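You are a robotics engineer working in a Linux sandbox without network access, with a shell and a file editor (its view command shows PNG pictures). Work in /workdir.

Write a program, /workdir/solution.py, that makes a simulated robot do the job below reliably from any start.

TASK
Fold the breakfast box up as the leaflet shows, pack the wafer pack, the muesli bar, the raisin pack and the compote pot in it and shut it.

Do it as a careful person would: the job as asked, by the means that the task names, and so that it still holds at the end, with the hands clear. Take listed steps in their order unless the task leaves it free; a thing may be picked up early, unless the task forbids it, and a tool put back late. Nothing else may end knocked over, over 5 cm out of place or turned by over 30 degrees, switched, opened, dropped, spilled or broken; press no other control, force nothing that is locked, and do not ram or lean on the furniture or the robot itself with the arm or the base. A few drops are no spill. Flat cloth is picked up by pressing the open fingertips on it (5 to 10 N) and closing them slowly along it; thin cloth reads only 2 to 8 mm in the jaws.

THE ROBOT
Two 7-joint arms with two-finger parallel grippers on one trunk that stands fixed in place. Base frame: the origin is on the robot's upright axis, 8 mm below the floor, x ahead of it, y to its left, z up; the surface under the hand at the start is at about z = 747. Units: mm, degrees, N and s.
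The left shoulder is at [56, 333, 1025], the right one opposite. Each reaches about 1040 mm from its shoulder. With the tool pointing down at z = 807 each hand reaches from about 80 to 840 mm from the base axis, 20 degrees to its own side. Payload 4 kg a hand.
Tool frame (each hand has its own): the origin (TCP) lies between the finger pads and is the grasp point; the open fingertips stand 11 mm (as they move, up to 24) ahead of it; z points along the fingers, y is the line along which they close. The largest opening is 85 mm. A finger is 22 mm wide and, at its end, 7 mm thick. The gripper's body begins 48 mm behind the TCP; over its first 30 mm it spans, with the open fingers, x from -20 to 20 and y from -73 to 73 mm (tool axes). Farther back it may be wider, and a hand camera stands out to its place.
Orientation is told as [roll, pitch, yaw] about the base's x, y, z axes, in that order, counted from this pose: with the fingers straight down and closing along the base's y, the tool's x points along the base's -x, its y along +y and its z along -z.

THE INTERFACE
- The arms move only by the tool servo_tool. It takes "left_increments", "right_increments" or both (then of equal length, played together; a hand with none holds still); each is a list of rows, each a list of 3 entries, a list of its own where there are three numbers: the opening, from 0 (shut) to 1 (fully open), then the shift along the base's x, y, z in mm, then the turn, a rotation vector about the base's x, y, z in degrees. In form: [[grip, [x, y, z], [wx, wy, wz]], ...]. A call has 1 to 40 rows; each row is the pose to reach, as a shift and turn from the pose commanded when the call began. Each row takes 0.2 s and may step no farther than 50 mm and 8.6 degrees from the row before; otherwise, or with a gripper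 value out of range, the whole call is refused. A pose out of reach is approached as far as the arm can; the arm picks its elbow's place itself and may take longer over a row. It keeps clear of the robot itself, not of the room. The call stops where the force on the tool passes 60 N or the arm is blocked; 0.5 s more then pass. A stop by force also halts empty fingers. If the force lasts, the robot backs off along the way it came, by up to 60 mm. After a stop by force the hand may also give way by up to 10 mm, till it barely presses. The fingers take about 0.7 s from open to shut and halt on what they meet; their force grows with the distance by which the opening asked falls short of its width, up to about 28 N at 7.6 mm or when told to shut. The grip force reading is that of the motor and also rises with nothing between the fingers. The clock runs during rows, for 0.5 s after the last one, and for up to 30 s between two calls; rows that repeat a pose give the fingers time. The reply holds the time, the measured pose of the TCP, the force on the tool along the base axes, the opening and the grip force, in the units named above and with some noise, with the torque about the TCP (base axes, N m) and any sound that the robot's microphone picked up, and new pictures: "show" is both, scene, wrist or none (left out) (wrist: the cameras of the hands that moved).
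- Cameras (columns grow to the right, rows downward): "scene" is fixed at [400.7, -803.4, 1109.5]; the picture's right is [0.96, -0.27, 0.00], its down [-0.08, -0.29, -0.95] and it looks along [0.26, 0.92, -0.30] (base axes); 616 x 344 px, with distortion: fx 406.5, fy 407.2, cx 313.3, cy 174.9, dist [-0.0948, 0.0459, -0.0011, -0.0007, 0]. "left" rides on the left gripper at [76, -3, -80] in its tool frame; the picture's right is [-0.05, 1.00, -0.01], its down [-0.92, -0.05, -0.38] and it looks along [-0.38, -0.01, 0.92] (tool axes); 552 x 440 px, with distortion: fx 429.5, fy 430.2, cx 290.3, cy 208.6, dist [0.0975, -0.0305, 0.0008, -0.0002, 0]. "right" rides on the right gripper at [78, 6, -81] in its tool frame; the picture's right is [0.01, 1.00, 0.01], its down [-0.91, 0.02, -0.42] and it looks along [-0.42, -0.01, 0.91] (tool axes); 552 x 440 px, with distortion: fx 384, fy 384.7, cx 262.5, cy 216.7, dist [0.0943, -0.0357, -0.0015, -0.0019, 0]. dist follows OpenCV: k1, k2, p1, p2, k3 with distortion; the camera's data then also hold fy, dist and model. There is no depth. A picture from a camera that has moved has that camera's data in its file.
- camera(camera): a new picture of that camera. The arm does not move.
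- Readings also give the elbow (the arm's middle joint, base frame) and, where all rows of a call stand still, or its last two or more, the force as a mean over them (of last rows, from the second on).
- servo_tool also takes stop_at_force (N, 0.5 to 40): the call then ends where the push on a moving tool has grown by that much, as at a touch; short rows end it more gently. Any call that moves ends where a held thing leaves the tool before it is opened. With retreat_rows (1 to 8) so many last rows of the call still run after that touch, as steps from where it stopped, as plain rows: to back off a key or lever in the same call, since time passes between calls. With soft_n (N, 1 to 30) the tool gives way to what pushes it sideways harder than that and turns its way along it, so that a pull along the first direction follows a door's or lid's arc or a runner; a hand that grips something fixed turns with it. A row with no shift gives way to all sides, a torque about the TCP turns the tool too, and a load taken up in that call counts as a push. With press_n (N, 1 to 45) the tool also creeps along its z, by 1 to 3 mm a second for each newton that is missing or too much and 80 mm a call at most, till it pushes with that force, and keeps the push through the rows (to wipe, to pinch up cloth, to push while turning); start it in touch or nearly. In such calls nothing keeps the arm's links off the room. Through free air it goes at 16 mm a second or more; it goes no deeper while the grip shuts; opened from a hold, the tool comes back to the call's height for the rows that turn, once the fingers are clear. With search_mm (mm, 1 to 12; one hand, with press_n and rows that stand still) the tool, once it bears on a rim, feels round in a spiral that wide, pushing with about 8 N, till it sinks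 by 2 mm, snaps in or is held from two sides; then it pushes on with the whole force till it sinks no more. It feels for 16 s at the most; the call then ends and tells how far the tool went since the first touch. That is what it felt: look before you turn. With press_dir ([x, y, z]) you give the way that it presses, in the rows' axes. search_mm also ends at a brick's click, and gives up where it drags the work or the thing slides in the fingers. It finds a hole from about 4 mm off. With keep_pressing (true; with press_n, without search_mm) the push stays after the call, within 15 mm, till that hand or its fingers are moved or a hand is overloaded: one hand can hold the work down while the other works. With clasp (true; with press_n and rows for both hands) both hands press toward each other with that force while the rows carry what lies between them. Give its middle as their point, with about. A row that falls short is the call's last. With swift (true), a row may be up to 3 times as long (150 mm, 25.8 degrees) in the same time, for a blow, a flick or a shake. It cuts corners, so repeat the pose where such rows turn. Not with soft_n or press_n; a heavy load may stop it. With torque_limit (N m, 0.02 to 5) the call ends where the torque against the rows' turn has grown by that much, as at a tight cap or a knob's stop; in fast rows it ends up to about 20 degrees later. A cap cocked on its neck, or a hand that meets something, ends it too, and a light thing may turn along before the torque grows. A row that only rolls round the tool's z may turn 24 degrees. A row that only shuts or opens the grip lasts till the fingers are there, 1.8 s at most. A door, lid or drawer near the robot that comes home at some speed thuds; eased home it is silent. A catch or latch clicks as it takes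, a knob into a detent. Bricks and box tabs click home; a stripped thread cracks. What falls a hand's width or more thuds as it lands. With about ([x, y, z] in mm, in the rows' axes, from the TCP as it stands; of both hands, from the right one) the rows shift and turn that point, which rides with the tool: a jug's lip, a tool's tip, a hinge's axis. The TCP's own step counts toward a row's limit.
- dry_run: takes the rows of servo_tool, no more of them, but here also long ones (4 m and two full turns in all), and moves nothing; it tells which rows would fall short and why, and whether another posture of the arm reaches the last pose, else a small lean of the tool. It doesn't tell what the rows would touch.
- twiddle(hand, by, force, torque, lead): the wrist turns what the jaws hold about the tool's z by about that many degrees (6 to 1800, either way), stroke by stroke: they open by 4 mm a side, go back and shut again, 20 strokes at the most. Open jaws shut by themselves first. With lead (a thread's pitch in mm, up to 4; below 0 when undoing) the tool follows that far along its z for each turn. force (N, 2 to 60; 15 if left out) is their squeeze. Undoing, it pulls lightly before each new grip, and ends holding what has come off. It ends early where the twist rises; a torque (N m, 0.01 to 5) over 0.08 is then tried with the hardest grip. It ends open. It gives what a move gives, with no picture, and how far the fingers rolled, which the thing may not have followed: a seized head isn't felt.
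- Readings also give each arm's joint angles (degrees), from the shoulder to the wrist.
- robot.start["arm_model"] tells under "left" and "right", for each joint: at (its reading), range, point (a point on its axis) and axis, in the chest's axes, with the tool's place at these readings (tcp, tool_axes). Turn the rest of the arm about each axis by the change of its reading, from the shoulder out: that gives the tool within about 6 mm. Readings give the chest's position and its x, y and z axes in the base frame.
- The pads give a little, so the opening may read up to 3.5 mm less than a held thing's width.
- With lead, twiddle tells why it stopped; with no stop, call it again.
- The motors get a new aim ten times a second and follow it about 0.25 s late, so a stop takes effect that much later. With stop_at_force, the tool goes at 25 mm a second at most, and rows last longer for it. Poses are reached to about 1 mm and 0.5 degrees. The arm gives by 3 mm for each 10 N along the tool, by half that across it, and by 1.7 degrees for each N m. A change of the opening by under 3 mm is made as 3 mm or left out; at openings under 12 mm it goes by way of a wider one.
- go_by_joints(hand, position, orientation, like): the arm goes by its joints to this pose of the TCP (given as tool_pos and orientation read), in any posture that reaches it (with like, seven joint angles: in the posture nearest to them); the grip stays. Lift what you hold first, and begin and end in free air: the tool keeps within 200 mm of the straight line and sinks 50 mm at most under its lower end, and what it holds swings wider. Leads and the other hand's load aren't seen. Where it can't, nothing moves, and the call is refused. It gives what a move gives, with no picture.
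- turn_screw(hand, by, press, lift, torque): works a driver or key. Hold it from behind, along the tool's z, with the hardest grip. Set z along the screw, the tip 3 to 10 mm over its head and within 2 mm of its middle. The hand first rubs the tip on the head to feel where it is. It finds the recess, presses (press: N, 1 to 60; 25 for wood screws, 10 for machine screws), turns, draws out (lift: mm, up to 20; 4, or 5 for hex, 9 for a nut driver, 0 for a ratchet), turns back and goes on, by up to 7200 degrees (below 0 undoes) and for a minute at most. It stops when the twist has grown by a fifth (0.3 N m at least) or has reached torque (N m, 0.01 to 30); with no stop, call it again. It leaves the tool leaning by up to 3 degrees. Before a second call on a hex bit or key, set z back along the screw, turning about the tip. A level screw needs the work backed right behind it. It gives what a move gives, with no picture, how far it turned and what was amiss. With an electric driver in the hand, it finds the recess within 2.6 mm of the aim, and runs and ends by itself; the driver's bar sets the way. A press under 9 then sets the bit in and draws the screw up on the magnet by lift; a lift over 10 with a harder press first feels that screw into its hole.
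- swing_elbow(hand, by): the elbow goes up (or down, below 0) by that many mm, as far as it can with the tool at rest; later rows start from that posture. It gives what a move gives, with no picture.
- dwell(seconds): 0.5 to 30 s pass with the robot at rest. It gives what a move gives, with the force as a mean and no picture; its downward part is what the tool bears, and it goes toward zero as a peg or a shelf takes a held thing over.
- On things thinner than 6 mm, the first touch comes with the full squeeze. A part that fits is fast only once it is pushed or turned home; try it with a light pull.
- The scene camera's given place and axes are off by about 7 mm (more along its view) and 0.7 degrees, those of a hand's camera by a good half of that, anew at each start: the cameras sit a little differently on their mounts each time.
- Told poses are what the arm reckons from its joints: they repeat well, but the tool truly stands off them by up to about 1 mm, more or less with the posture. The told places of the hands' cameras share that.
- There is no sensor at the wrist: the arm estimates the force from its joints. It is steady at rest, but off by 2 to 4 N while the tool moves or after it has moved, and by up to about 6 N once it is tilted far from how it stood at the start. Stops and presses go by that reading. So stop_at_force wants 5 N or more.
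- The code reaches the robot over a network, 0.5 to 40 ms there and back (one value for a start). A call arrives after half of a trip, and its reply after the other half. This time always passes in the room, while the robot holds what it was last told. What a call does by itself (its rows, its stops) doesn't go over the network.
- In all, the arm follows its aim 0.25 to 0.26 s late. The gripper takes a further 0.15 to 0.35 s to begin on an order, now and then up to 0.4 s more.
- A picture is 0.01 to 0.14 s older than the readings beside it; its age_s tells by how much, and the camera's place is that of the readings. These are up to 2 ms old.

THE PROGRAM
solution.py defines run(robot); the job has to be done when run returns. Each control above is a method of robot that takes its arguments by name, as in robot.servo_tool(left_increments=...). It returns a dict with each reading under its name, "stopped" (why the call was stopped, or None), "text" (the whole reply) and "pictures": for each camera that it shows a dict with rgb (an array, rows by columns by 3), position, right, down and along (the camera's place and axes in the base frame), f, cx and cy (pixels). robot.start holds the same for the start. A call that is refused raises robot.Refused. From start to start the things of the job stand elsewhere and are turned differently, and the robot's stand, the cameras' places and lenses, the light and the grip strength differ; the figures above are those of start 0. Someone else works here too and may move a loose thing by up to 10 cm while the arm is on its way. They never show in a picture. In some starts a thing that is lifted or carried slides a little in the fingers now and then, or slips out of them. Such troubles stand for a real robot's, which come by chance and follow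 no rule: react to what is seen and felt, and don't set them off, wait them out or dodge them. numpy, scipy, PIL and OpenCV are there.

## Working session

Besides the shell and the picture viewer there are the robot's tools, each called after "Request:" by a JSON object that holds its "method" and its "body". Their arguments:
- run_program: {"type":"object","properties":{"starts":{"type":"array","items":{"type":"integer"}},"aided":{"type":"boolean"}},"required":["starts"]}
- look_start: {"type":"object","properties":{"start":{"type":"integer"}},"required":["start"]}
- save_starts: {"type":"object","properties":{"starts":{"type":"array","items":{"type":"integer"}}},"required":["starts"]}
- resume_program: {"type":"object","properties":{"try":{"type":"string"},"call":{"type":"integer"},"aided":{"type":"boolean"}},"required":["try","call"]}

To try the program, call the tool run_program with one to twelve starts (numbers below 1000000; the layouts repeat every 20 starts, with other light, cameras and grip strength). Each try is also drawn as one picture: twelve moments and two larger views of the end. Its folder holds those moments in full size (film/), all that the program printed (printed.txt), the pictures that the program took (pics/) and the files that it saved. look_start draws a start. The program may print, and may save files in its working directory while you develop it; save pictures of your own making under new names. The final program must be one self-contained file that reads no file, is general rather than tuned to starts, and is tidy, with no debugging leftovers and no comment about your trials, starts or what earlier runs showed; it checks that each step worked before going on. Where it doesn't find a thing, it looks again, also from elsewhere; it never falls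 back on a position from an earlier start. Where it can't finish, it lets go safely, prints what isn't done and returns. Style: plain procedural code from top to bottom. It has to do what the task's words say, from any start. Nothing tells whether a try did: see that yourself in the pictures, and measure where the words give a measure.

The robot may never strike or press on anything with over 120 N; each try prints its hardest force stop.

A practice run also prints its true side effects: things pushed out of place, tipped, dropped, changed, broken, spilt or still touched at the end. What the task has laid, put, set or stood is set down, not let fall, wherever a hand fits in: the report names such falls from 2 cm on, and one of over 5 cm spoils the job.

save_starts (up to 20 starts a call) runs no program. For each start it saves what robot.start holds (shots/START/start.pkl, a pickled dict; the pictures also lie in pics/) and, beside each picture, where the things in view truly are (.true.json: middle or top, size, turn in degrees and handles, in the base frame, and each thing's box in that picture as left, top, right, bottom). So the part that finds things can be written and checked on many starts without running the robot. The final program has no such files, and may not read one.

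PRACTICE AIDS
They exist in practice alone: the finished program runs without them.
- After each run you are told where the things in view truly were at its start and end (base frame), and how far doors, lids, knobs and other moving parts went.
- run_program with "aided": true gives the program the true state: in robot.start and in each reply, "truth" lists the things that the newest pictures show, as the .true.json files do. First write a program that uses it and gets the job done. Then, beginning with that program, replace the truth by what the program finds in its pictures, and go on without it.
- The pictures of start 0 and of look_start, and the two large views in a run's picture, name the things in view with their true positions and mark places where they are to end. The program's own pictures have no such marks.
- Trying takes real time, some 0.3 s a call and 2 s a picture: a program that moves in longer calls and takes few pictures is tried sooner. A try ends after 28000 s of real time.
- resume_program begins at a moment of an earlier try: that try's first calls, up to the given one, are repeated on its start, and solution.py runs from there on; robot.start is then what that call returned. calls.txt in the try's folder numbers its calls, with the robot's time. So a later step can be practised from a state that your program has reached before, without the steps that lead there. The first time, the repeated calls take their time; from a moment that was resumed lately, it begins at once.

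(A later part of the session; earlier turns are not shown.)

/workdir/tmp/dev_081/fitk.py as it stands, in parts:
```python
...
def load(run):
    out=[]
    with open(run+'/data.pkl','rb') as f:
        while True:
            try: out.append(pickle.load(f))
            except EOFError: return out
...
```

View /workdir/tmp/a.png

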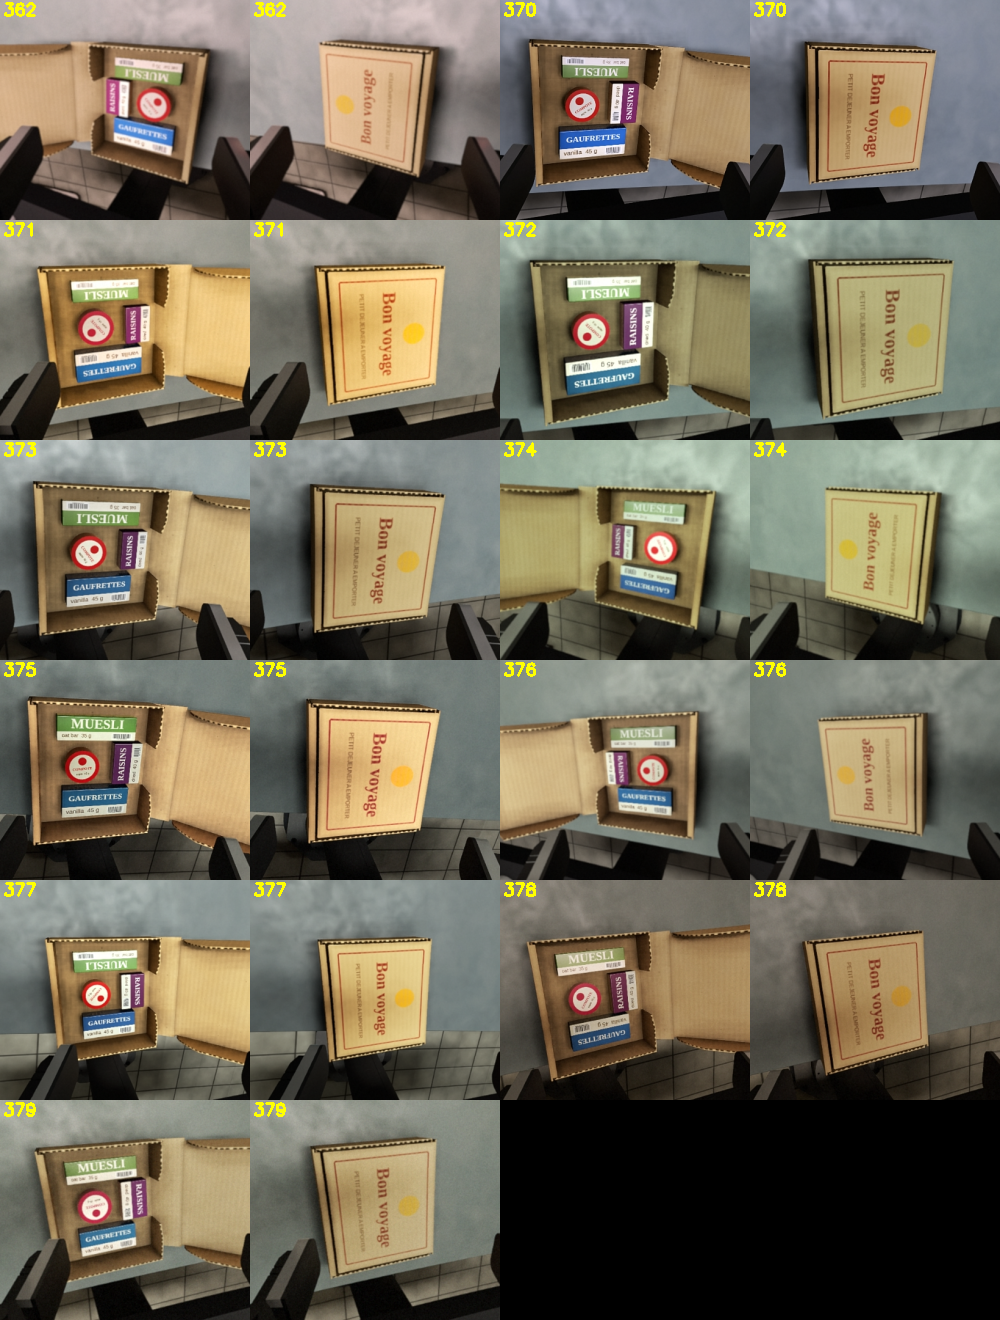

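Request:
{"method": "run_program", "body": {"starts": [380,381,382,383,384,385,386,387,388,389]}}

```text
start 380: the program ran to its end; ended at 1058 s after 600 calls; force stops 0; side effects: none; picture: runs/093_start380/film.png
truly, at the start (base frame, mm): breakfast box middle [575.0, 158.0, 749.0], turned 160.0 degrees; wafer pack middle [576.0, 552.0, 759.0], turned 95.0 degrees; breakfast box inside top [575.0, 156.0, 750.0], turned 160.0 degrees; muesli bar middle [598.0, -304.0, 756.0], turned -143.0 degrees; raisin pack middle [443.0, 451.0, 757.0], turned -25.0 degrees; compote pot middle [802.0, -235.0, 760.0], turned 172.0 degrees; breakfast box right lid wing middle [392.0, -15.0, 749.0], turned to 0.0 degrees (shut 90.0, open 0.0); breakfast box lid middle [499.0, -50.0, 749.0], turned to 0.0 degrees (shut 90.0, open 0.0); breakfast box right back ear middle [421.0, 94.0, 749.0], turned to 0.0 degrees (shut 90.0, open 0.0); breakfast box lid flap middle [464.0, -147.0, 749.0], turned to 0.0 degrees (shut 90.0, open 0.0); breakfast box right front ear middle [498.0, 306.0, 749.0], turned to -0.0 degrees (shut 90.0, open 0.0); breakfast box inner wall middle [634.0, 320.0, 749.0], turned to -0.0 degrees (shut 90.0, open 0.0); breakfast box wall top middle [624.0, 292.0, 749.0], turned to -0.0 degrees (shut 90.0, open 0.0); breakfast box back wall middle [536.0, 51.0, 749.0], turned to -0.0 degrees (shut 90.0, open 0.0); breakfast box front wall middle [614.0, 264.0, 749.0], turned to -0.0 degrees (shut 90.0, open 0.0); breakfast box left lid wing middle [604.0, -92.0, 749.0], turned to 0.0 degrees (shut 90.0, open 0.0)
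truly, at the end (base frame, mm): breakfast box middle [484.0, 106.0, 749.0], turned 180.0 degrees; short divider middle [614.0, -560.0, 771.0], turned 4.0 degrees; long divider middle [617.0, -599.0, 771.0], turned 4.0 degrees; short divider middle [619.0, -637.0, 771.0], turned 4.0 degrees; divider holder middle [619.0, -637.0, 755.0], turned -86.0 degrees; long divider middle [622.0, -676.0, 771.0], turned 4.0 degrees; breakfast box wall top middle [484.0, 190.0, 802.0], turned to 87.2 degrees (shut 90.0, open 0.0); short divider middle [625.0, -714.0, 771.0], turned 4.0 degrees; breakfast box front wall middle [484.0, 193.0, 776.0], turned to 89.5 degrees (shut 90.0, open 0.0); breakfast box inner wall middle [484.0, 186.0, 776.0], turned to 92.0 degrees (shut 90.0, open 0.0); breakfast box lid flap middle [484.0, 181.0, 778.0], turned to 86.7 degrees (shut 90.0, open 0.0); breakfast box left front ear middle [551.0, 189.0, 776.0], turned to 89.6 degrees (shut 90.0, open 0.0)
truly, parts that move: breakfast box right lid wing turns from 90 (shut) to 0 (open) degrees: 0 at the start, 0 to 165.4 on the way, 95.6 at the end; breakfast box lid turns from 90 (shut) to 0 (open) degrees: 0 at the start, -1.1 to 93.1 on the way, 93.1 at the end; breakfast box right back ear turns from 90 (shut) to 0 (open) degrees: 0 at the start, -34.5 to 158.3 on the way, 89.6 at the end; breakfast box lid flap turns from 90 (shut) to 0 (open) degrees: 0 at the start, 0 to 112.3 on the way, 86.7 at the end; breakfast box right front ear turns from 90 (shut) to 0 (open) degrees: -0 at the start, -34.6 to 146 on the way, 89.6 at the end; breakfast box inner wall turns from 90 (shut) to 0 (open) degrees: -0 at the start, -0 to 107.5 on the way, 92 at the end; breakfast box wall top turns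 from 90 (shut) to 0 (open) degrees: -0 at the start, -0.2 to 106.3 on the way, 87.2 at the end; breakfast box back wall turns from 90 (shut) to 0 (open) degrees: -0 at the start, -2.3 to 90.5 on the way, 87.7 at the end
The box is folded, packed and shut.

start 381: the program ran to its end; ended at 1071 s after 612 calls; force stops 0; side effects: none; picture: runs/093_start381/film.png
truly, at the start (base frame, mm): breakfast box middle [554.0, 64.0, 745.0], turned 177.0 degrees; wafer pack middle [447.0, 438.0, 755.0], turned 170.0 degrees; breakfast box inside top [554.0, 62.0, 746.0], turned 177.0 degrees; muesli bar middle [472.0, 310.0, 753.0], turned 39.0 degrees; raisin pack middle [430.0, -298.0, 753.0], turned 115.0 degrees; compote pot middle [550.0, -362.0, 755.0], turned -54.0 degrees; breakfast box right front ear middle [436.0, 182.0, 745.0], turned to -0.0 degrees (shut 90.0, open 0.0); breakfast box inner wall middle [562.0, 236.0, 745.0], turned to -0.0 degrees (shut 90.0, open 0.0); breakfast box wall top middle [560.0, 207.0, 745.0], turned to -0.0 degrees (shut 90.0, open 0.0); breakfast box front wall middle [559.0, 177.0, 745.0], turned to -0.0 degrees (shut 90.0, open 0.0); breakfast box right lid wing middle [432.0, -156.0, 745.0], turned to 0.0 degrees (shut 90.0, open 0.0); breakfast box right back ear middle [426.0, -43.0, 745.0], turned to 0.0 degrees (shut 90.0, open 0.0); breakfast box lid middle [544.0, -157.0, 745.0], turned to 0.0 degrees (shut 90.0, open 0.0); breakfast box back wall middle [549.0, -49.0, 745.0], turned to -0.0 degrees (shut 90.0, open 0.0); breakfast box right side middle [431.0, 69.0, 745.0], turned to 0.0 degrees (shut 90.0, open 0.0); breakfast box lid flap middle [540.0, -260.0, 745.0], turned to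 0.0 degrees (shut 90.0, open 0.0)
truly, at the end (base frame, mm): breakfast box middle [467.0, 102.0, 745.0], turned -179.0 degrees; short divider middle [581.0, -534.0, 769.0], turned -3.0 degrees; long divider middle [579.0, -577.0, 769.0], turned -3.0 degrees; short divider middle [577.0, -620.0, 769.0], turned -3.0 degrees; divider holder middle [577.0, -620.0, 752.0], turned -93.0 degrees; long divider middle [575.0, -663.0, 769.0], turned -3.0 degrees; breakfast box wall top middle [465.0, 185.0, 798.0], turned to 87.0 degrees (shut 90.0, open 0.0); breakfast box front wall middle [465.0, 189.0, 772.0], turned to 89.5 degrees (shut 90.0, open 0.0); breakfast box inner wall middle [465.0, 182.0, 772.0], turned to 92.2 degrees (shut 90.0, open 0.0); short divider middle [600.0, -749.0, 765.0], turned 7.0 degrees; breakfast box lid flap middle [465.0, 177.0, 774.0], turned to 86.7 degrees (shut 90.0, open 0.0)
truly, parts that move: breakfast box right front ear turns from 90 (shut) to 0 (open) degrees: -0 at the start, -45.6 to 147.5 on the way, 89.6 at the end; breakfast box inner wall turns from 90 (shut) to 0 (open) degrees: -0 at the start, -0 to 104 on the way, 92.2 at the end; breakfast box wall top turns from 90 (shut) to 0 (open) degrees: -0 at the start, -0.1 to 103 on the way, 87 at the end; breakfast box front wall turns from 90 (shut) to 0 (open) degrees: -0 at the start, -0 to 91 on the way, 89.5 at the end; breakfast box right lid wing turns from 90 (shut) to 0 (open) degrees: 0 at the start, 0 to 163.9 on the way, 94.7 at the end; breakfast box right back ear turns from 90 (shut) to 0 (open) degrees: 0 at the start, -45.6 to 157.1 on the way, 89.5 at the end; breakfast box lid turns from 90 (shut) to 0 (open) degrees: 0 at the start, -1 to 93 on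 the way, 93 at the end; breakfast box back wall turns from 90 (shut) to 0 (open) degrees: -0 at the start, -2.2 to 90.5 on the way, 87.7 at the end
The box is folded, packed and shut.

start 382: the program ran to its end; ended at 1064 s after 620 calls; force stops 0; side effects: none; picture: runs/093_start382/film.png
truly, at the start (base frame, mm): breakfast box middle [620.0, -56.0, 733.0], turned 1.0 degrees; wafer pack middle [460.0, 357.0, 743.0], turned 81.0 degrees; breakfast box inside top [620.0, -55.0, 735.0], turned 1.0 degrees; muesli bar middle [647.0, 379.0, 742.0], turned -144.0 degrees; raisin pack middle [463.0, -277.0, 741.0], turned 13.0 degrees; compote pot middle [804.0, -280.0, 743.0], turned -136.0 degrees; breakfast box inner wall middle [624.0, -229.0, 733.0], turned to -0.0 degrees (shut 90.0, open 0.0); breakfast box wall top middle [624.0, -200.0, 733.0], turned to -0.0 degrees (shut 90.0, open 0.0); breakfast box front wall middle [623.0, -170.0, 733.0], turned to -0.0 degrees (shut 90.0, open 0.0); breakfast box left front ear middle [500.0, -172.0, 733.0], turned to -0.0 degrees (shut 90.0, open 0.0); breakfast box left lid wing middle [502.0, 165.0, 733.0], turned to 0.0 degrees (shut 90.0, open 0.0); breakfast box right front ear middle [746.0, -166.0, 733.0], turned to -0.0 degrees (shut 90.0, open 0.0); breakfast box left side middle [497.0, -59.0, 733.0], turned to 0.0 degrees (shut 90.0, open 0.0); breakfast box lid flap middle [613.0, 268.0, 733.0], turned to 0.0 degrees (shut 90.0, open 0.0); breakfast box lid middle [615.0, 165.0, 733.0], turned to 0.0 degrees (shut 90.0, open 0.0); breakfast box left back ear middle [495.0, 53.0, 733.0], turned to 0.0 degrees (shut 90.0, open 0.0)
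truly, at the end (base frame, mm): breakfast box middle [498.0, -109.0, 733.0], turned -1.0 degrees; short divider middle [649.0, -655.0, 755.0], turned 7.0 degrees; breakfast box wall top middle [496.0, -193.0, 787.0], turned to 90.3 degrees (shut 90.0, open 0.0); long divider middle [653.0, -694.0, 755.0], turned 7.0 degrees; breakfast box front wall middle [496.0, -196.0, 760.0], turned to 89.5 degrees (shut 90.0, open 0.0); breakfast box inner wall middle [496.0, -189.0, 760.0], turned to 88.9 degrees (shut 90.0, open 0.0); short divider middle [658.0, -733.0, 755.0], turned 7.0 degrees; divider holder middle [658.0, -733.0, 740.0], turned -83.0 degrees; long divider middle [662.0, -771.0, 755.0], turned 7.0 degrees
truly, parts that move: breakfast box inner wall turns from 90 (shut) to 0 (open) degrees: -0 at the start, -0 to 109.2 on the way, 88.9 at the end; breakfast box wall top turns from 90 (shut) to 0 (open) degrees: -0 at the start, -0.1 to 103.8 on the way, 90.3 at the end; breakfast box front wall turns from 90 (shut) to 0 (open) degrees: -0 at the start, -0 to 90.8 on the way, 89.5 at the end; breakfast box left front ear turns from 90 (shut) to 0 (open) degrees: -0 at the start, -32.7 to 143.5 on the way, 89.6 at the end; breakfast box left lid wing turns from 90 (shut) to 0 (open) degrees: 0 at the start, 0 to 165.8 on the way, 95.5 at the end; breakfast box right front ear turns from 90 (shut) to 0 (open) degrees: -0 at the start, -37.7 to 146.6 on the way, 89.6 at the end; breakfast box left side turns from 90 (shut) to 0 (open) degrees: 0 at the start, 0 to 148 on the way, 89.6 at the end; breakfast box lid flap turns from 90 (shut) to 0 (open) degrees: 0 at the start, 0 to 115 on the way, 86.4 at the end
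The box is folded, packed and shut.

start 383: the program ran to its end; ended at 952 s after 527 calls; force stops 0; side effects: none; picture: runs/093_start383/film.png
truly, at the start (base frame, mm): breakfast box middle [610.0, 12.0, 738.0], turned 175.0 degrees; wafer pack middle [527.0, 334.0, 747.0], turned 56.0 degrees; breakfast box inside top [610.0, 10.0, 739.0], turned 175.0 degrees; muesli bar middle [707.0, 378.0, 746.0], turned -127.0 degrees; raisin pack middle [609.0, -487.0, 746.0], turned 120.0 degrees; compote pot middle [736.0, -391.0, 749.0], turned 65.0 degrees; breakfast box right lid wing middle [477.0, -201.0, 738.0], turned to 0.0 degrees (shut 90.0, open 0.0); breakfast box lid middle [589.0, -209.0, 738.0], turned to 0.0 degrees (shut 90.0, open 0.0); breakfast box right back ear middle [477.0, -89.0, 738.0], turned to 0.0 degrees (shut 90.0, open 0.0); breakfast box right front ear middle [498.0, 135.0, 738.0], turned to -0.0 degrees (shut 90.0, open 0.0); breakfast box back wall middle [599.0, -101.0, 738.0], turned to -0.0 degrees (shut 90.0, open 0.0); breakfast box lid flap middle [579.0, -312.0, 738.0], turned to 0.0 degrees (shut 90.0, open 0.0); breakfast box inner wall middle [626.0, 183.0, 738.0], turned to -0.0 degrees (shut 90.0, open 0.0); breakfast box wall top middle [623.0, 154.0, 738.0], turned to -0.0 degrees (shut 90.0, open 0.0); breakfast box front wall middle [621.0, 124.0, 738.0], turned to -0.0 degrees (shut 90.0, open 0.0); breakfast box left lid wing middle [701.0, -223.0, 738.0], turned to 0.0 degrees (shut 90.0, open 0.0)
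truly, at the end (base frame, mm): breakfast box middle [522.0, 96.0, 738.0], turned -178.0 degrees; short divider middle [578.0, -655.0, 760.0], turned -3.0 degrees; long divider middle [575.0, -694.0, 760.0], turned -3.0 degrees; short divider middle [573.0, -733.0, 760.0], turned -3.0 degrees; breakfast box wall top middle [519.0, 179.0, 791.0], turned to 86.2 degrees (shut 90.0, open 0.0); divider holder middle [573.0, -733.0, 744.0], turned -93.0 degrees; breakfast box front wall middle [518.0, 182.0, 765.0], turned to 89.5 degrees (shut 90.0, open 0.0); breakfast box inner wall middle [519.0, 175.0, 765.0], turned to 93.1 degrees (shut 90.0, open 0.0); breakfast box lid flap middle [519.0, 171.0, 766.0], turned to 86.8 degrees (shut 90.0, open 0.0); breakfast box left front ear middle [586.0, 182.0, 765.0], turned to 89.6 degrees (shut 90.0, open 0.0)
truly, parts that move: breakfast box right lid wing turns from 90 (shut) to 0 (open) degrees: 0 at the start, 0 to 165.7 on the way, 95.8 at the end; breakfast box lid turns from 90 (shut) to 0 (open) degrees: 0 at the start, -1 to 93 on the way, 93 at the end; breakfast box right back ear turns from 90 (shut) to 0 (open) degrees: 0 at the start, -29.8 to 157.4 on the way, 89.5 at the end; breakfast box right front ear turns from 90 (shut) to 0 (open) degrees: -0 at the start, -29.9 to 146.3 on the way, 89.6 at the end; breakfast box back wall turns from 90 (shut) to 0 (open) degrees: -0 at the start, -2.3 to 90.5 on the way, 87.8 at the end; breakfast box lid flap turns from 90 (shut) to 0 (open) degrees: 0 at the start, 0 to 117.1 on the way, 86.8 at the end; breakfast box inner wall turns from 90 (shut) to 0 (open) degrees: -0 at the start, -0 to 108.3 on the way, 93.1 at the end; breakfast box wall top turns from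 90 (shut) to 0 (open) degrees: -0 at the start, -0.1 to 103.1 on the way, 86.2 at the end
The box is folded, packed and shut.

start 384: the program ran to its end; ended at 1100 s after 627 calls; force stops 0; side effects: none; picture: runs/093_start384/film.png
truly, at the start (base frame, mm): breakfast box middle [564.0, 110.0, 734.0], turned -173.0 degrees; wafer pack middle [786.0, 323.0, 743.0], turned 166.0 degrees; breakfast box inside top [564.0, 109.0, 735.0], turned -173.0 degrees; muesli bar middle [497.0, 424.0, 742.0], turned 99.0 degrees; raisin pack middle [747.0, -250.0, 743.0], turned 143.0 degrees; compote pot middle [473.0, -277.0, 744.0], turned 95.0 degrees; breakfast box right lid wing middle [480.0, -127.0, 734.0], turned to 0.0 degrees (shut 90.0, open 0.0); breakfast box right back ear middle [456.0, -17.0, 734.0], turned to 0.0 degrees (shut 90.0, open 0.0); breakfast box wall top middle [546.0, 252.0, 734.0], turned to -0.0 degrees (shut 90.0, open 0.0); breakfast box inner wall middle [542.0, 281.0, 734.0], turned to -0.0 degrees (shut 90.0, open 0.0); breakfast box right front ear middle [428.0, 207.0, 734.0], turned to -0.0 degrees (shut 90.0, open 0.0); breakfast box front wall middle [550.0, 223.0, 734.0], turned to -0.0 degrees (shut 90.0, open 0.0); breakfast box lid middle [591.0, -109.0, 734.0], turned to 0.0 degrees (shut 90.0, open 0.0); breakfast box back wall middle [578.0, -2.0, 734.0], turned to -0.0 degrees (shut 90.0, open 0.0); breakfast box lid flap middle [604.0, -212.0, 734.0], turned to 0.0 degrees (shut 90.0, open 0.0); breakfast box right side middle [442.0, 95.0, 734.0], turned to 0.0 degrees (shut 90.0, open 0.0)
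truly, at the end (base frame, mm): breakfast box middle [519.0, 103.0, 734.0], turned -177.0 degrees; short divider middle [646.0, -601.0, 755.0], turned 3.0 degrees; long divider middle [648.0, -638.0, 755.0], turned 3.0 degrees; short divider middle [650.0, -674.0, 755.0], turned 3.0 degrees; breakfast box wall top middle [514.0, 187.0, 787.0], turned to 89.7 degrees (shut 90.0, open 0.0); divider holder middle [650.0, -674.0, 740.0], turned -87.0 degrees; breakfast box front wall middle [514.0, 190.0, 761.0], turned to 89.5 degrees (shut 90.0, open 0.0); long divider middle [652.0, -711.0, 755.0], turned 3.0 degrees; breakfast box lid flap middle [514.0, 178.0, 762.0], turned to 86.6 degrees (shut 90.0, open 0.0); short divider middle [654.0, -748.0, 755.0], turned 3.0 degrees
truly, parts that move: breakfast box right lid wing turns from 90 (shut) to 0 (open) degrees: 0 at the start, 0 to 165 on the way, 95.2 at the end; breakfast box right back ear turns from 90 (shut) to 0 (open) degrees: 0 at the start, -28 to 158.2 on the way, 89.5 at the end; breakfast box wall top turns from 90 (shut) to 0 (open) degrees: -0 at the start, -0.1 to 106.5 on the way, 89.7 at the end; breakfast box inner wall turns from 90 (shut) to 0 (open) degrees: -0 at the start, -0 to 108.2 on the way, 89.5 at the end; breakfast box right front ear turns from 90 (shut) to 0 (open) degrees: -0 at the start, -28 to 147.8 on the way, 89.6 at the end; breakfast box front wall turns from 90 (shut) to 0 (open) degrees: -0 at the start, -0 to 91.6 on the way, 89.5 at the end; breakfast box lid turns from 90 (shut) to 0 (open) degrees: 0 at the start, -1 to 93.1 on the way, 93.1 at the end; breakfast box back wall turns from 90 (shut) to 0 (open) degrees: -0 at the start, -2.2 to 90.5 on the way, 87.7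 at the end
The box is folded, packed and shut.

start 385: the program ran to its end; ended at 1016 s after 575 calls; force stops 0; side effects: none; picture: runs/093_start385/film.png
truly, at the start (base frame, mm): breakfast box middle [601.0, 32.0, 744.0], turned 159.0 degrees; wafer pack middle [579.0, 322.0, 753.0], turned 95.0 degrees; breakfast box inside top [600.0, 31.0, 745.0], turned 159.0 degrees; muesli bar middle [743.0, 436.0, 751.0], turned 122.0 degrees; raisin pack middle [696.0, -392.0, 752.0], turned -64.0 degrees; compote pot middle [743.0, -196.0, 755.0], turned 85.0 degrees; breakfast box lid middle [522.0, -174.0, 744.0], turned to 0.0 degrees (shut 90.0, open 0.0); breakfast box back wall middle [560.0, -73.0, 744.0], turned to -0.0 degrees (shut 90.0, open 0.0); breakfast box right lid wing middle [415.0, -137.0, 744.0], turned to 0.0 degrees (shut 90.0, open 0.0); breakfast box left lid wing middle [626.0, -218.0, 744.0], turned to 0.0 degrees (shut 90.0, open 0.0); breakfast box right back ear middle [446.0, -29.0, 744.0], turned to 0.0 degrees (shut 90.0, open 0.0); breakfast box lid flap middle [485.0, -271.0, 744.0], turned to 0.0 degrees (shut 90.0, open 0.0); breakfast box left back ear middle [675.0, -117.0, 744.0], turned to 0.0 degrees (shut 90.0, open 0.0); breakfast box right front ear middle [526.0, 181.0, 744.0], turned to -0.0 degrees (shut 90.0, open 0.0); breakfast box right side middle [486.0, 76.0, 744.0], turned to 0.0 degrees (shut 90.0, open 0.0); breakfast box left side middle [716.0, -12.0, 744.0], turned to 0.0 degrees (shut 90.0, open 0.0)
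truly, at the end (base frame, mm): breakfast box middle [535.0, 105.0, 744.0], turned 179.0 degrees; short divider middle [663.0, -664.0, 765.0], turned 4.0 degrees; breakfast box wall top middle [536.0, 188.0, 797.0], turned to 87.7 degrees (shut 90.0, open 0.0); breakfast box front wall middle [536.0, 192.0, 771.0], turned to 89.5 degrees (shut 90.0, open 0.0); long divider middle [665.0, -702.0, 765.0], turned 4.0 degrees; breakfast box inner wall middle [536.0, 184.0, 771.0], turned to 91.6 degrees (shut 90.0, open 0.0); breakfast box lid flap middle [536.0, 180.0, 772.0], turned to 87.3 degrees (shut 90.0, open 0.0); short divider middle [668.0, -741.0, 765.0], turned 4.0 degrees; divider holder middle [668.0, -741.0, 750.0], turned -86.0 degrees
truly, parts that move: breakfast box lid turns from 90 (shut) to 0 (open) degrees: 0 at the start, -1.1 to 92.6 on the way, 92.6 at the end; breakfast box back wall turns from 90 (shut) to 0 (open) degrees: -0 at the start, -2.3 to 90.5 on the way, 88.3 at the end; breakfast box right lid wing turns from 90 (shut) to 0 (open) degrees: 0 at the start, 0 to 162.7 on the way, 94 at the end; breakfast box left lid wing turns from 90 (shut) to 0 (open) degrees: 0 at the start, 0 to 168.7 on the way, 97.5 at the end; breakfast box right back ear turns from 90 (shut) to 0 (open) degrees: 0 at the start, -30.9 to 159.8 on the way, 89.5 at the end; breakfast box lid flap turns from 90 (shut) to 0 (open) degrees: 0 at the start, 0 to 114.3 on the way, 87.3 at the end; breakfast box left back ear turns from 90 (shut) to 0 (open) degrees: 0 at the start, -29 to 158.5 on the way, 89.9 at the end; breakfast box right front ear turns from 90 (shut) to 0 (open) degrees: -0 at the start, -31 to 147.1 on the way, 89.6 at the end
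The box is folded, packed and shut.

start 386: the program ran to its end; ended at 979 s after 538 calls; force stops 0; side effects: none; picture: runs/093_start386/film.png
truly, at the start (base frame, mm): breakfast box middle [523.0, -23.0, 733.0], turned -166.0 degrees; wafer pack middle [486.0, 345.0, 743.0], turned 139.0 degrees; breakfast box inside top [523.0, -25.0, 735.0], turned -166.0 degrees; muesli bar middle [717.0, 319.0, 740.0], turned -93.0 degrees; raisin pack middle [751.0, -417.0, 742.0], turned -19.0 degrees; compote pot middle [536.0, -438.0, 744.0], turned -125.0 degrees; breakfast box right lid wing middle [466.0, -268.0, 733.0], turned to 0.0 degrees (shut 90.0, open 0.0); breakfast box lid middle [575.0, -238.0, 733.0], turned to 0.0 degrees (shut 90.0, open 0.0); breakfast box right back ear middle [430.0, -162.0, 733.0], turned to 0.0 degrees (shut 90.0, open 0.0); breakfast box back wall middle [550.0, -133.0, 733.0], turned to -0.0 degrees (shut 90.0, open 0.0); breakfast box inner wall middle [482.0, 145.0, 733.0], turned to -0.0 degrees (shut 90.0, open 0.0); breakfast box wall top middle [489.0, 116.0, 733.0], turned to -0.0 degrees (shut 90.0, open 0.0); breakfast box lid flap middle [599.0, -339.0, 733.0], turned to 0.0 degrees (shut 90.0, open 0.0); breakfast box front wall middle [496.0, 87.0, 733.0], turned to -0.0 degrees (shut 90.0, open 0.0); breakfast box left lid wing middle [685.0, -215.0, 733.0], turned to 0.0 degrees (shut 90.0, open 0.0); breakfast box left front ear middle [616.0, 115.0, 733.0], turned to -0.0 degrees (shut 90.0, open 0.0)
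truly, at the end (base frame, mm): breakfast box middle [465.0, 102.0, 733.0], turned -178.0 degrees; short divider middle [481.0, -655.0, 755.0], turned -4.0 degrees; long divider middle [478.0, -694.0, 755.0], turned -4.0 degrees; short divider middle [475.0, -733.0, 755.0], turned -4.0 degrees; divider holder middle [475.0, -733.0, 739.0], turned -94.0 degrees; breakfast box wall top middle [463.0, 185.0, 787.0], turned to 81.8 degrees (shut 90.0, open 0.0); long divider middle [472.0, -771.0, 755.0], turned -4.0 degrees; breakfast box front wall middle [462.0, 189.0, 760.0], turned to 89.5 degrees (shut 90.0, open 0.0); breakfast box inner wall middle [463.0, 181.0, 761.0], turned to 97.3 degrees (shut 90.0, open 0.0); breakfast box lid flap middle [463.0, 178.0, 763.0], turned to 89.7 degrees (shut 90.0, open 0.0); breakfast box left front ear middle [530.0, 187.0, 760.0], turned to 89.6 degrees (shut 90.0, open 0.0); short divider middle [469.0, -810.0, 755.0], turned -4.0 degrees
truly, parts that move: breakfast box right lid wing turns from 90 (shut) to 0 (open) degrees: 0 at the start, 0 to 165.5 on the way, 95.7 at the end; breakfast box lid turns from 90 (shut) to 0 (open) degrees: 0 at the start, -1.1 to 90.5 on the way, 90.5 at the end; breakfast box right back ear turns from 90 (shut) to 0 (open) degrees: 0 at the start, -33 to 157.5 on the way, 89.6 at the end; breakfast box back wall turns from 90 (shut) to 0 (open) degrees: -0 at the start, -2.4 to 90.5 on the way, 89.9 at the end; breakfast box inner wall turns from 90 (shut) to 0 (open) degrees: -0 at the start, -0 to 108.2 on the way, 97.3 at the end; breakfast box wall top turns from 90 (shut) to 0 (open) degrees: -0 at the start, -0.2 to 105.6 on the way, 81.8 at the end; breakfast box lid flap turns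 from 90 (shut) to 0 (open) degrees: 0 at the start, 0 to 111.7 on the way, 89.7 at the end; breakfast box front wall turns from 90 (shut) to 0 (open) degrees: -0 at the start, -0 to 91.5 on the way, 89.5 at the end
The box is folded, packed and shut.

start 387: the program ran to its end; ended at 1014 s after 562 calls; force stops 0; side effects: none; picture: runs/093_start387/film.png
truly, at the start (base frame, mm): breakfast box middle [570.0, 115.0, 740.0], turned 145.0 degrees; wafer pack middle [710.0, 443.0, 749.0], turned 47.0 degrees; breakfast box inside top [569.0, 114.0, 741.0], turned 145.0 degrees; muesli bar middle [528.0, 461.0, 747.0], turned 162.0 degrees; raisin pack middle [525.0, -370.0, 748.0], turned -114.0 degrees; compote pot middle [546.0, -288.0, 751.0], turned 125.0 degrees; breakfast box right front ear middle [534.0, 278.0, 740.0], turned to -0.0 degrees (shut 90.0, open 0.0); breakfast box right side middle [469.0, 186.0, 740.0], turned to 0.0 degrees (shut 90.0, open 0.0); breakfast box lid flap middle [383.0, -150.0, 740.0], turned to 0.0 degrees (shut 90.0, open 0.0); breakfast box lid middle [442.0, -66.0, 740.0], turned to -0.0 degrees (shut 90.0, open 0.0); breakfast box left lid wing middle [533.0, -133.0, 740.0], turned to 0.0 degrees (shut 90.0, open 0.0); breakfast box front wall middle [635.0, 208.0, 740.0], turned to -0.0 degrees (shut 90.0, open 0.0); breakfast box wall top middle [652.0, 232.0, 740.0], turned to -0.0 degrees (shut 90.0, open 0.0); breakfast box right back ear middle [404.0, 94.0, 740.0], turned to 0.0 degrees (shut 90.0, open 0.0); breakfast box inner wall middle [669.0, 257.0, 740.0], turned to -0.0 degrees (shut 90.0, open 0.0); breakfast box right lid wing middle [348.0, -4.0, 740.0], turned to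 0.0 degrees (shut 90.0, open 0.0)
truly, at the end (base frame, mm): breakfast box middle [507.0, 107.0, 740.0], turned -179.0 degrees; short divider middle [576.0, -649.0, 761.0], turned -3.0 degrees; long divider middle [574.0, -687.0, 761.0], turned -3.0 degrees; short divider middle [573.0, -725.0, 761.0], turned -3.0 degrees; breakfast box wall top middle [506.0, 191.0, 793.0], turned to 86.6 degrees (shut 90.0, open 0.0); divider holder middle [573.0, -725.0, 746.0], turned -93.0 degrees; breakfast box front wall middle [506.0, 194.0, 766.0], turned to 89.5 degrees (shut 90.0, open 0.0); breakfast box inner wall middle [506.0, 187.0, 767.0], turned to 92.6 degrees (shut 90.0, open 0.0); breakfast box lid flap middle [506.0, 183.0, 768.0], turned to 86.6 degrees (shut 90.0, open 0.0); breakfast box left front ear middle [573.0, 192.0, 767.0], turned to 89.6 degrees (shut 90.0, open 0.0)
truly, parts that move: breakfast box right front ear turns from 90 (shut) to 0 (open) degrees: -0 at the start, -38.9 to 146.2 on the way, 89.6 at the end; breakfast box right side turns from 90 (shut) to 0 (open) degrees: 0 at the start, 0 to 149.5 on the way, 89.8 at the end; breakfast box lid flap turns from 90 (shut) to 0 (open) degrees: 0 at the start, 0 to 108.1 on the way, 86.6 at the end; breakfast box lid turns from 90 (shut) to 0 (open) degrees: -0 at the start, -1 to 93.2 on the way, 93.2 at the end; breakfast box left lid wing turns from 90 (shut) to 0 (open) degrees: 0 at the start, 0 to 170.5 on the way, 98.3 at the end; breakfast box front wall turns from 90 (shut) to 0 (open) degrees: -0 at the start, -0 to 90.7 on the way, 89.5 at the end; breakfast box wall top turns from 90 (shut) to 0 (open) degrees: -0 at the start, -0.2 to 103.6 on the way, 86.6 at the end; breakfast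 box right back ear turns from 90 (shut) to 0 (open) degrees: 0 at the start, -38.8 to 157.2 on the way, 89.5 at the end
The box is folded, packed and shut.

start 388: the program ran to its end; ended at 1031 s after 574 calls; force stops 0; side effects: none; picture: runs/093_start388/film.png
truly, at the start (base frame, mm): breakfast box middle [460.0, 101.0, 739.0], turned 166.0 degrees; wafer pack middle [468.0, 392.0, 749.0], turned 146.0 degrees; breakfast box inside top [460.0, 99.0, 740.0], turned 166.0 degrees; muesli bar middle [542.0, -393.0, 747.0], turned 86.0 degrees; raisin pack middle [617.0, 295.0, 748.0], turned -25.0 degrees; compote pot middle [368.0, -450.0, 749.0], turned 131.0 degrees; breakfast box wall top middle [494.0, 240.0, 739.0], turned to -0.0 degrees (shut 90.0, open 0.0); breakfast box front wall middle [487.0, 211.0, 739.0], turned to -0.0 degrees (shut 90.0, open 0.0); breakfast box inner wall middle [501.0, 268.0, 739.0], turned to -0.0 degrees (shut 90.0, open 0.0); breakfast box left front ear middle [606.0, 181.0, 739.0], turned to -0.0 degrees (shut 90.0, open 0.0); breakfast box right front ear middle [367.0, 239.0, 739.0], turned to -0.0 degrees (shut 90.0, open 0.0); breakfast box left lid wing middle [517.0, -144.0, 739.0], turned to 0.0 degrees (shut 90.0, open 0.0); breakfast box lid flap middle [383.0, -215.0, 739.0], turned to 0.0 degrees (shut 90.0, open 0.0); breakfast box lid middle [408.0, -114.0, 739.0], turned to 0.0 degrees (shut 90.0, open 0.0); breakfast box left side middle [580.0, 72.0, 739.0], turned to 0.0 degrees (shut 90.0, open 0.0); breakfast box right side middle [341.0, 130.0, 739.0], turned to 0.0 degrees (shut 90.0, open 0.0)
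truly, at the end (base frame, mm): breakfast box middle [459.0, 100.0, 739.0], turned 179.0 degrees; short divider middle [457.0, -635.0, 761.0], turned -2.0 degrees; long divider middle [440.0, -674.0, 761.0], turned -2.0 degrees; short divider middle [453.0, -713.0, 761.0], turned -2.0 degrees; divider holder middle [453.0, -713.0, 745.0], turned -92.0 degrees; long divider middle [437.0, -753.0, 761.0], turned -2.0 degrees; breakfast box wall top middle [461.0, 184.0, 792.0], turned to 86.3 degrees (shut 90.0, open 0.0); breakfast box front wall middle [461.0, 187.0, 765.0], turned to 89.5 degrees (shut 90.0, open 0.0); breakfast box inner wall middle [461.0, 180.0, 766.0], turned to 92.9 degrees (shut 90.0, open 0.0); breakfast box lid flap middle [461.0, 176.0, 768.0], turned to 89.5 degrees (shut 90.0, open 0.0); short divider middle [435.0, -789.0, 761.0], turned -2.0 degrees
truly, parts that move: breakfast box wall top turns from 90 (shut) to 0 (open) degrees: -0 at the start, -0.2 to 105.8 on the way, 86.3 at the end; breakfast box front wall turns from 90 (shut) to 0 (open) degrees: -0 at the start, -0 to 91.1 on the way, 89.5 at the end; breakfast box inner wall turns from 90 (shut) to 0 (open) degrees: -0 at the start, -0 to 106.9 on the way, 92.9 at the end; breakfast box left front ear turns from 90 (shut) to 0 (open) degrees: -0 at the start, -38.7 to 147.4 on the way, 89.6 at the end; breakfast box right front ear turns from 90 (shut) to 0 (open) degrees: -0 at the start, -32.8 to 146.3 on the way, 89.6 at the end; breakfast box left lid wing turns from 90 (shut) to 0 (open) degrees: 0 at the start, 0 to 168.5 on the way, 97.4 at the end; breakfast box lid flap turns from 90 (shut) to 0 (open) degrees: 0 at the start, 0 to 117.4 on the way, 89.5 at the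 end; breakfast box lid turns from 90 (shut) to 0 (open) degrees: 0 at the start, -0.9 to 90.7 on the way, 90.7 at the end
The box is folded, packed and shut.

start 389: the program ran to its end; ended at 1044 s after 614 calls; force stops 0; side effects: none; picture: runs/093_start389/film.png
truly, at the start (base frame, mm): breakfast box middle [581.0, -32.0, 734.0], turned 171.0 degrees; wafer pack middle [525.0, -425.0, 744.0], turned 8.0 degrees; breakfast box inside top [580.0, -33.0, 735.0], turned 171.0 degrees; muesli bar middle [376.0, 203.0, 741.0], turned 89.0 degrees; raisin pack middle [657.0, 442.0, 743.0], turned 28.0 degrees; compote pot middle [362.0, -101.0, 743.0], turned 54.0 degrees; breakfast box back wall middle [564.0, -144.0, 734.0], turned to -0.0 degrees (shut 90.0, open 0.0); breakfast box right back ear middle [442.0, -124.0, 734.0], turned to 0.0 degrees (shut 90.0, open 0.0); breakfast box lid middle [547.0, -250.0, 734.0], turned to 0.0 degrees (shut 90.0, open 0.0); breakfast box right lid wing middle [436.0, -237.0, 734.0], turned to 0.0 degrees (shut 90.0, open 0.0); breakfast box right side middle [459.0, -13.0, 734.0], turned to 0.0 degrees (shut 90.0, open 0.0); breakfast box left back ear middle [685.0, -161.0, 734.0], turned to 0.0 degrees (shut 90.0, open 0.0); breakfast box right front ear middle [476.0, 98.0, 734.0], turned to -0.0 degrees (shut 90.0, open 0.0); breakfast box left lid wing middle [658.0, -271.0, 734.0], turned to 0.0 degrees (shut 90.0, open 0.0); breakfast box inner wall middle [607.0, 139.0, 734.0], turned to -0.0 degrees (shut 90.0, open 0.0); breakfast box lid flap middle [532.0, -353.0, 734.0], turned to 0.0 degrees (shut 90.0, open 0.0)
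truly, at the end (base frame, mm): breakfast box middle [465.0, 102.0, 734.0], turned -178.0 degrees; short divider middle [603.0, -609.0, 757.0], turned -24.0 degrees; long divider middle [587.0, -646.0, 757.0], turned -24.0 degrees; short divider middle [570.0, -683.0, 757.0], turned -24.0 degrees; divider holder middle [570.0, -683.0, 741.0], turned -114.0 degrees; long divider middle [553.0, -721.0, 757.0], turned -24.0 degrees; breakfast box wall top middle [462.0, 186.0, 787.0], turned to 89.5 degrees (shut 90.0, open 0.0); breakfast box front wall middle [462.0, 189.0, 761.0], turned to 89.5 degrees (shut 90.0, open 0.0); breakfast box inner wall middle [463.0, 182.0, 761.0], turned to 89.7 degrees (shut 90.0, open 0.0); breakfast box lid flap middle [463.0, 177.0, 763.0], turned to 86.7 degrees (shut 90.0, open 0.0)
truly, parts that move: breakfast box back wall turns from 90 (shut) to 0 (open) degrees: -0 at the start, -2.2 to 90.5 on the way, 87.7 at the end; breakfast box right back ear turns from 90 (shut) to 0 (open) degrees: 0 at the start, -35.2 to 157.1 on the way, 89.5 at the end; breakfast box lid turns from 90 (shut) to 0 (open) degrees: 0 at the start, -1 to 93.1 on the way, 93.1 at the end; breakfast box right lid wing turns from 90 (shut) to 0 (open) degrees: 0 at the start, 0 to 165.2 on the way, 95.2 at the end; breakfast box right side turns from 90 (shut) to 0 (open) degrees: 0 at the start, 0 to 148.6 on the way, 90.1 at the end; breakfast box left back ear turns from 90 (shut) to 0 (open) degrees: 0 at the start, -34.3 to 158.2 on the way, 89.5 at the end; breakfast box right front ear turns from 90 (shut) to 0 (open) degrees: -0 at the start, -35.2 to 146.1 on the way, 89.6 at the end; breakfast box left lid wing turns from 90 (shut) to 0 (open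) degrees: 0 at the start, 0 to 168.1 on the way, 96.8 at the end
The box is folded, packed and shut.
```

```bash
cd /workdir && ./C 093 >/dev/null; md5sum solution.py tmp/final_092.py; head -c 900 runs/093_start386/calls.txt; echo; for d in runs/092_* runs/093_*; do echo $d $(grep -ci "left the tool" $d/calls.txt) $(grep -ci "thud" $d/calls.txt) $(grep -ci click $d/calls.txt); done; ls runs/093_start386; grep -n "open(\|truth\|pickle\|imwrite\|print(" solution.py; grep -n "#" solution.py | grep -v -- "-----"
```

```text
c3ef2ff6759d95bfb9a5cf52c1cb8d01  solution.py
c3ef2ff6759d95bfb9a5cf52c1cb8d01  tmp/final_092.py
1 7.4 s go_by_joints
2 14.9 s go_by_joints
3 16.2 s servo_tool
4 18.5 s servo_tool
5 18.5 s camera
6 18.5 s camera
7 21.4 s servo_tool
8 21.4 s camera
9 21.5 s camera
10 23.9 s servo_tool
11 23.9 s camera
12 23.9 s camera
13 26.9 s servo_tool
14 31.2 s servo_tool
15 31.2 s camera
16 34.5 s servo_tool
17 34.5 s camera
18 37.0 s servo_tool
19 37.0 s camera
20 39.9 s servo_tool
21 43.1 s servo_tool
22 43.1 s camera
23 46.4 s servo_tool
24 46.4 s camera
25 48.9 s servo_tool
26 49.0 s camera
27 52.4 s servo_tool
28 57.1 s servo_tool
29 60.4 s servo_tool
30 61.3 s servo_tool
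31 66.3 s servo_tool
32 70.4 s servo_tool
33 73.7 s servo_tool
34 74.8 s servo_tool
35 79.0 s servo_tool
36 88.5 s servo_tool
37 88.5 s camera
38 90.2 s servo_tool
39 91.9 s servo_tool
40 93.8 s servo_tool
41 95.5 s servo_tool
42 97.4 s servo_tool
43 99.3 s servo_tool
44 101.2 s servo_tool
45 103.1 s servo_tool
46 105.0 s 
runs/092_start362 0 0 0
runs/092_start370 0 0 0
runs/092_start371 0 0 0
runs/092_start372 0 0 0
runs/092_start373 0 0 0
runs/092_start374 0 0 0
runs/092_start375 0 0 0
runs/092_start376 0 0 0
runs/092_start377 0 0 0
runs/092_start378 0 0 0
runs/092_start379 0 0 0
runs/093_start380 0 0 0
runs/093_start381 0 0 0
runs/093_start382 0 0 0
runs/093_start383 0 0 0
runs/093_start384 0 0 0
runs/093_start385 0 0 0
runs/093_start386 0 0 0
runs/093_start387 0 0 0
runs/093_start388 0 0 0
runs/093_start389 0 0 0
calls.txt
film
film.png
pics
printed.txt
solution.py
981:def footprint(box, rectangles):
996:        overhang = (footprint((x, y, yaw), [(-108, 0, -300, 150)]) & ~S["inside"]).sum()
997:        return overhang + (footprint((x, y, yaw), [(0, 230, -300, 150)]) & behind).sum() + 2 * abs(x - 480)
1034:    S["busy"] = footprint(goal, [(-200, 200, -380, 230), (-70, 130, -480, 320)]) > 0
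1036:        S["busy"] |= footprint(box, [(-165, 165, -310, 160), (-110, 110, -362, 215)]) > 0
1631:            print(f"Stopped: {trouble}. Not done: {', '.join(what for _, what in STEPS[number:])}.")
1634:    print("The box is folded, packed and shut.")
10:JOINT_GIVE = 1e-6 * np.array([0.9, 0.85, 1.6, 1.35, 2.7, 2.5, 2.5])  # rad for each N mm
11:WRIST = 309.0  # from the wrist's centre to the TCP
14:# The blank in the box frame: panel -> (parent, the way out from its crease, the crease's place that way, outline).
15:# The base's own angle is that by which the whole box is rocked back.
36:# Food: name -> (usual length, width, height; hue of its colour against the table's tint, in degrees).
44:FLOOR = 3.0  # the card's thickness
1090:        S["angles"]["far side"] = min(S["angles"]["far side"], 76)  # seen edge-on, its sag would pass for a shift of the box
1234:    furthest = 155 if end > 0 else 167  # a back ear that springs out past square holds the back wall down
1324:    for w, push in ((3, 9), (10, 9), (12, 16), (12, 22)):  # tabs that drag on the floor come free as the hand eases up
1384:    far, bend = (187, 24) if "flap" in S["locked"] else (232, 36)  # bent any farther, the flap would meet the front hand
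```

View /workdir/tmp/a.png

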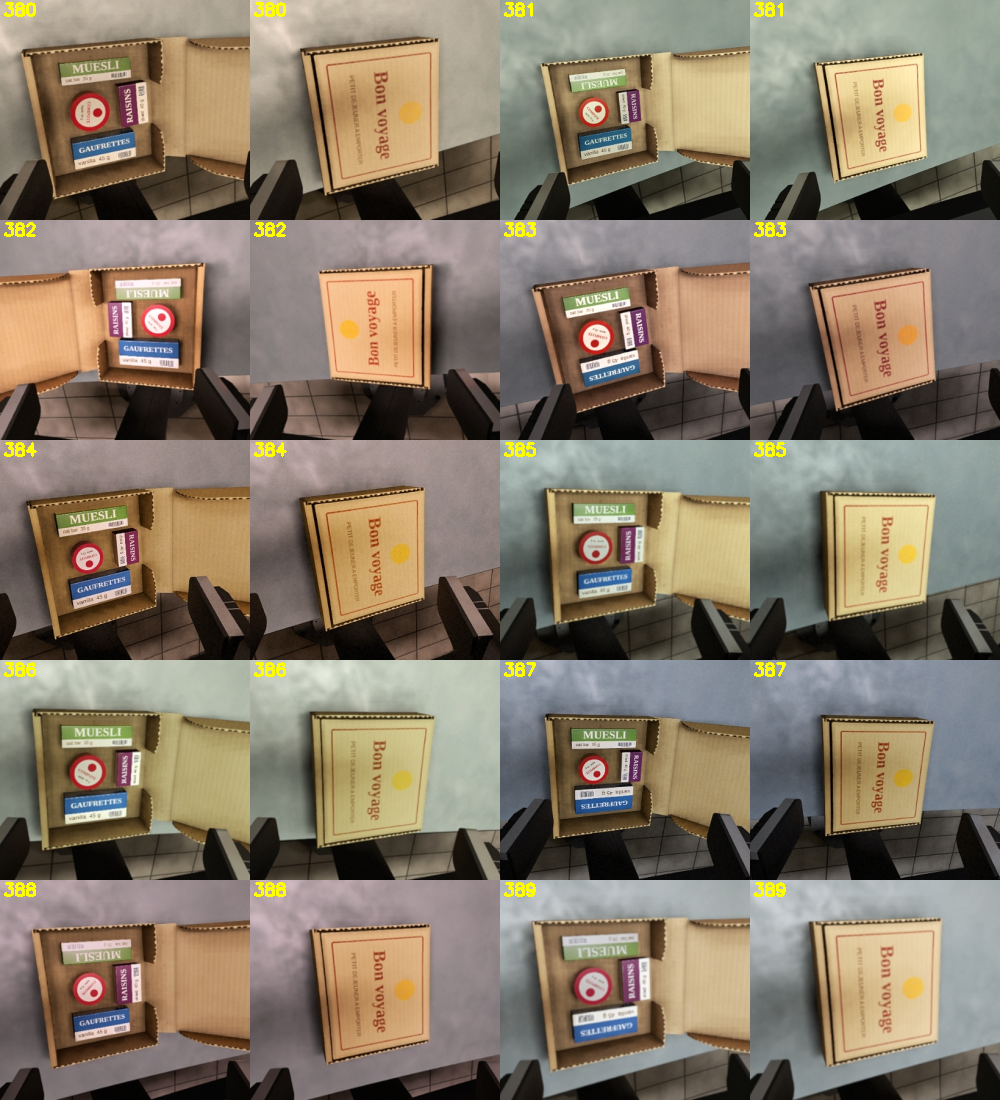

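View /workdir/runs/093_start386/film.png

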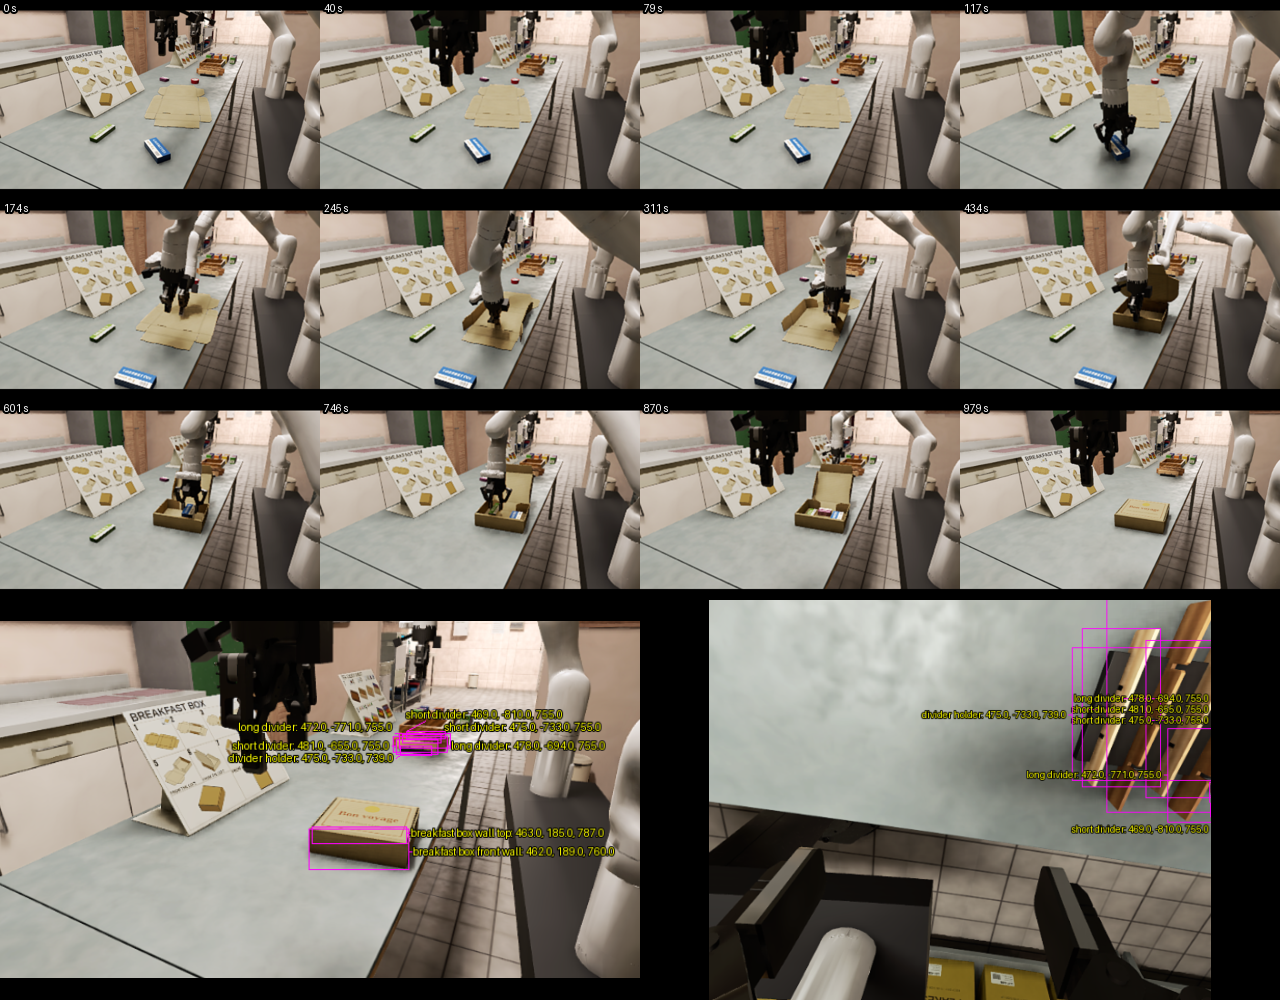

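```bash
cd /workdir && python3 - <<'E'
import json,glob,os
for lay in (1,8,9):
    seen=set()
    for d in glob.glob('shots/*'):
        b=os.path.basename(d)
        if not b.isdigit() or int(b)%20!=lay: continue
        for f in glob.glob(d+'/**/*.true.json',recursive=True):
            j=json.load(open(f)); j=j if isinstance(j,list) else j.get('things',j)
            for t in j:
                s=json.dumps({k:v for k,v in t.items() if k in('name','middle','turn','turn_deg','turned')}) if isinstance(t,dict) else str(t)
                if 'divider' in s: seen.add(s)
    print(lay); [print('  ',s) for s in sorted(seen)]
E
python3 - <<'E'
import cv2,glob,numpy as np
rows=[]
for s in (381,388,389):
    F=sorted(glob.glob(f'/workdir/runs/093_start{s}/film/*')); print(len(F),F[0],F[-1],cv2.imread(F[0]).shape)
E
```

```text
1
8
9
12 /workdir/runs/093_start381/film/00_0s.png /workdir/runs/093_start381/film/11_1071s.png (400, 640, 3)
12 /workdir/runs/093_start388/film/00_0s.png /workdir/runs/093_start388/film/11_1031s.png (400, 640, 3)
12 /workdir/runs/093_start389/film/00_0s.png /workdir/runs/093_start389/film/11_1044s.png (400, 640, 3)
```

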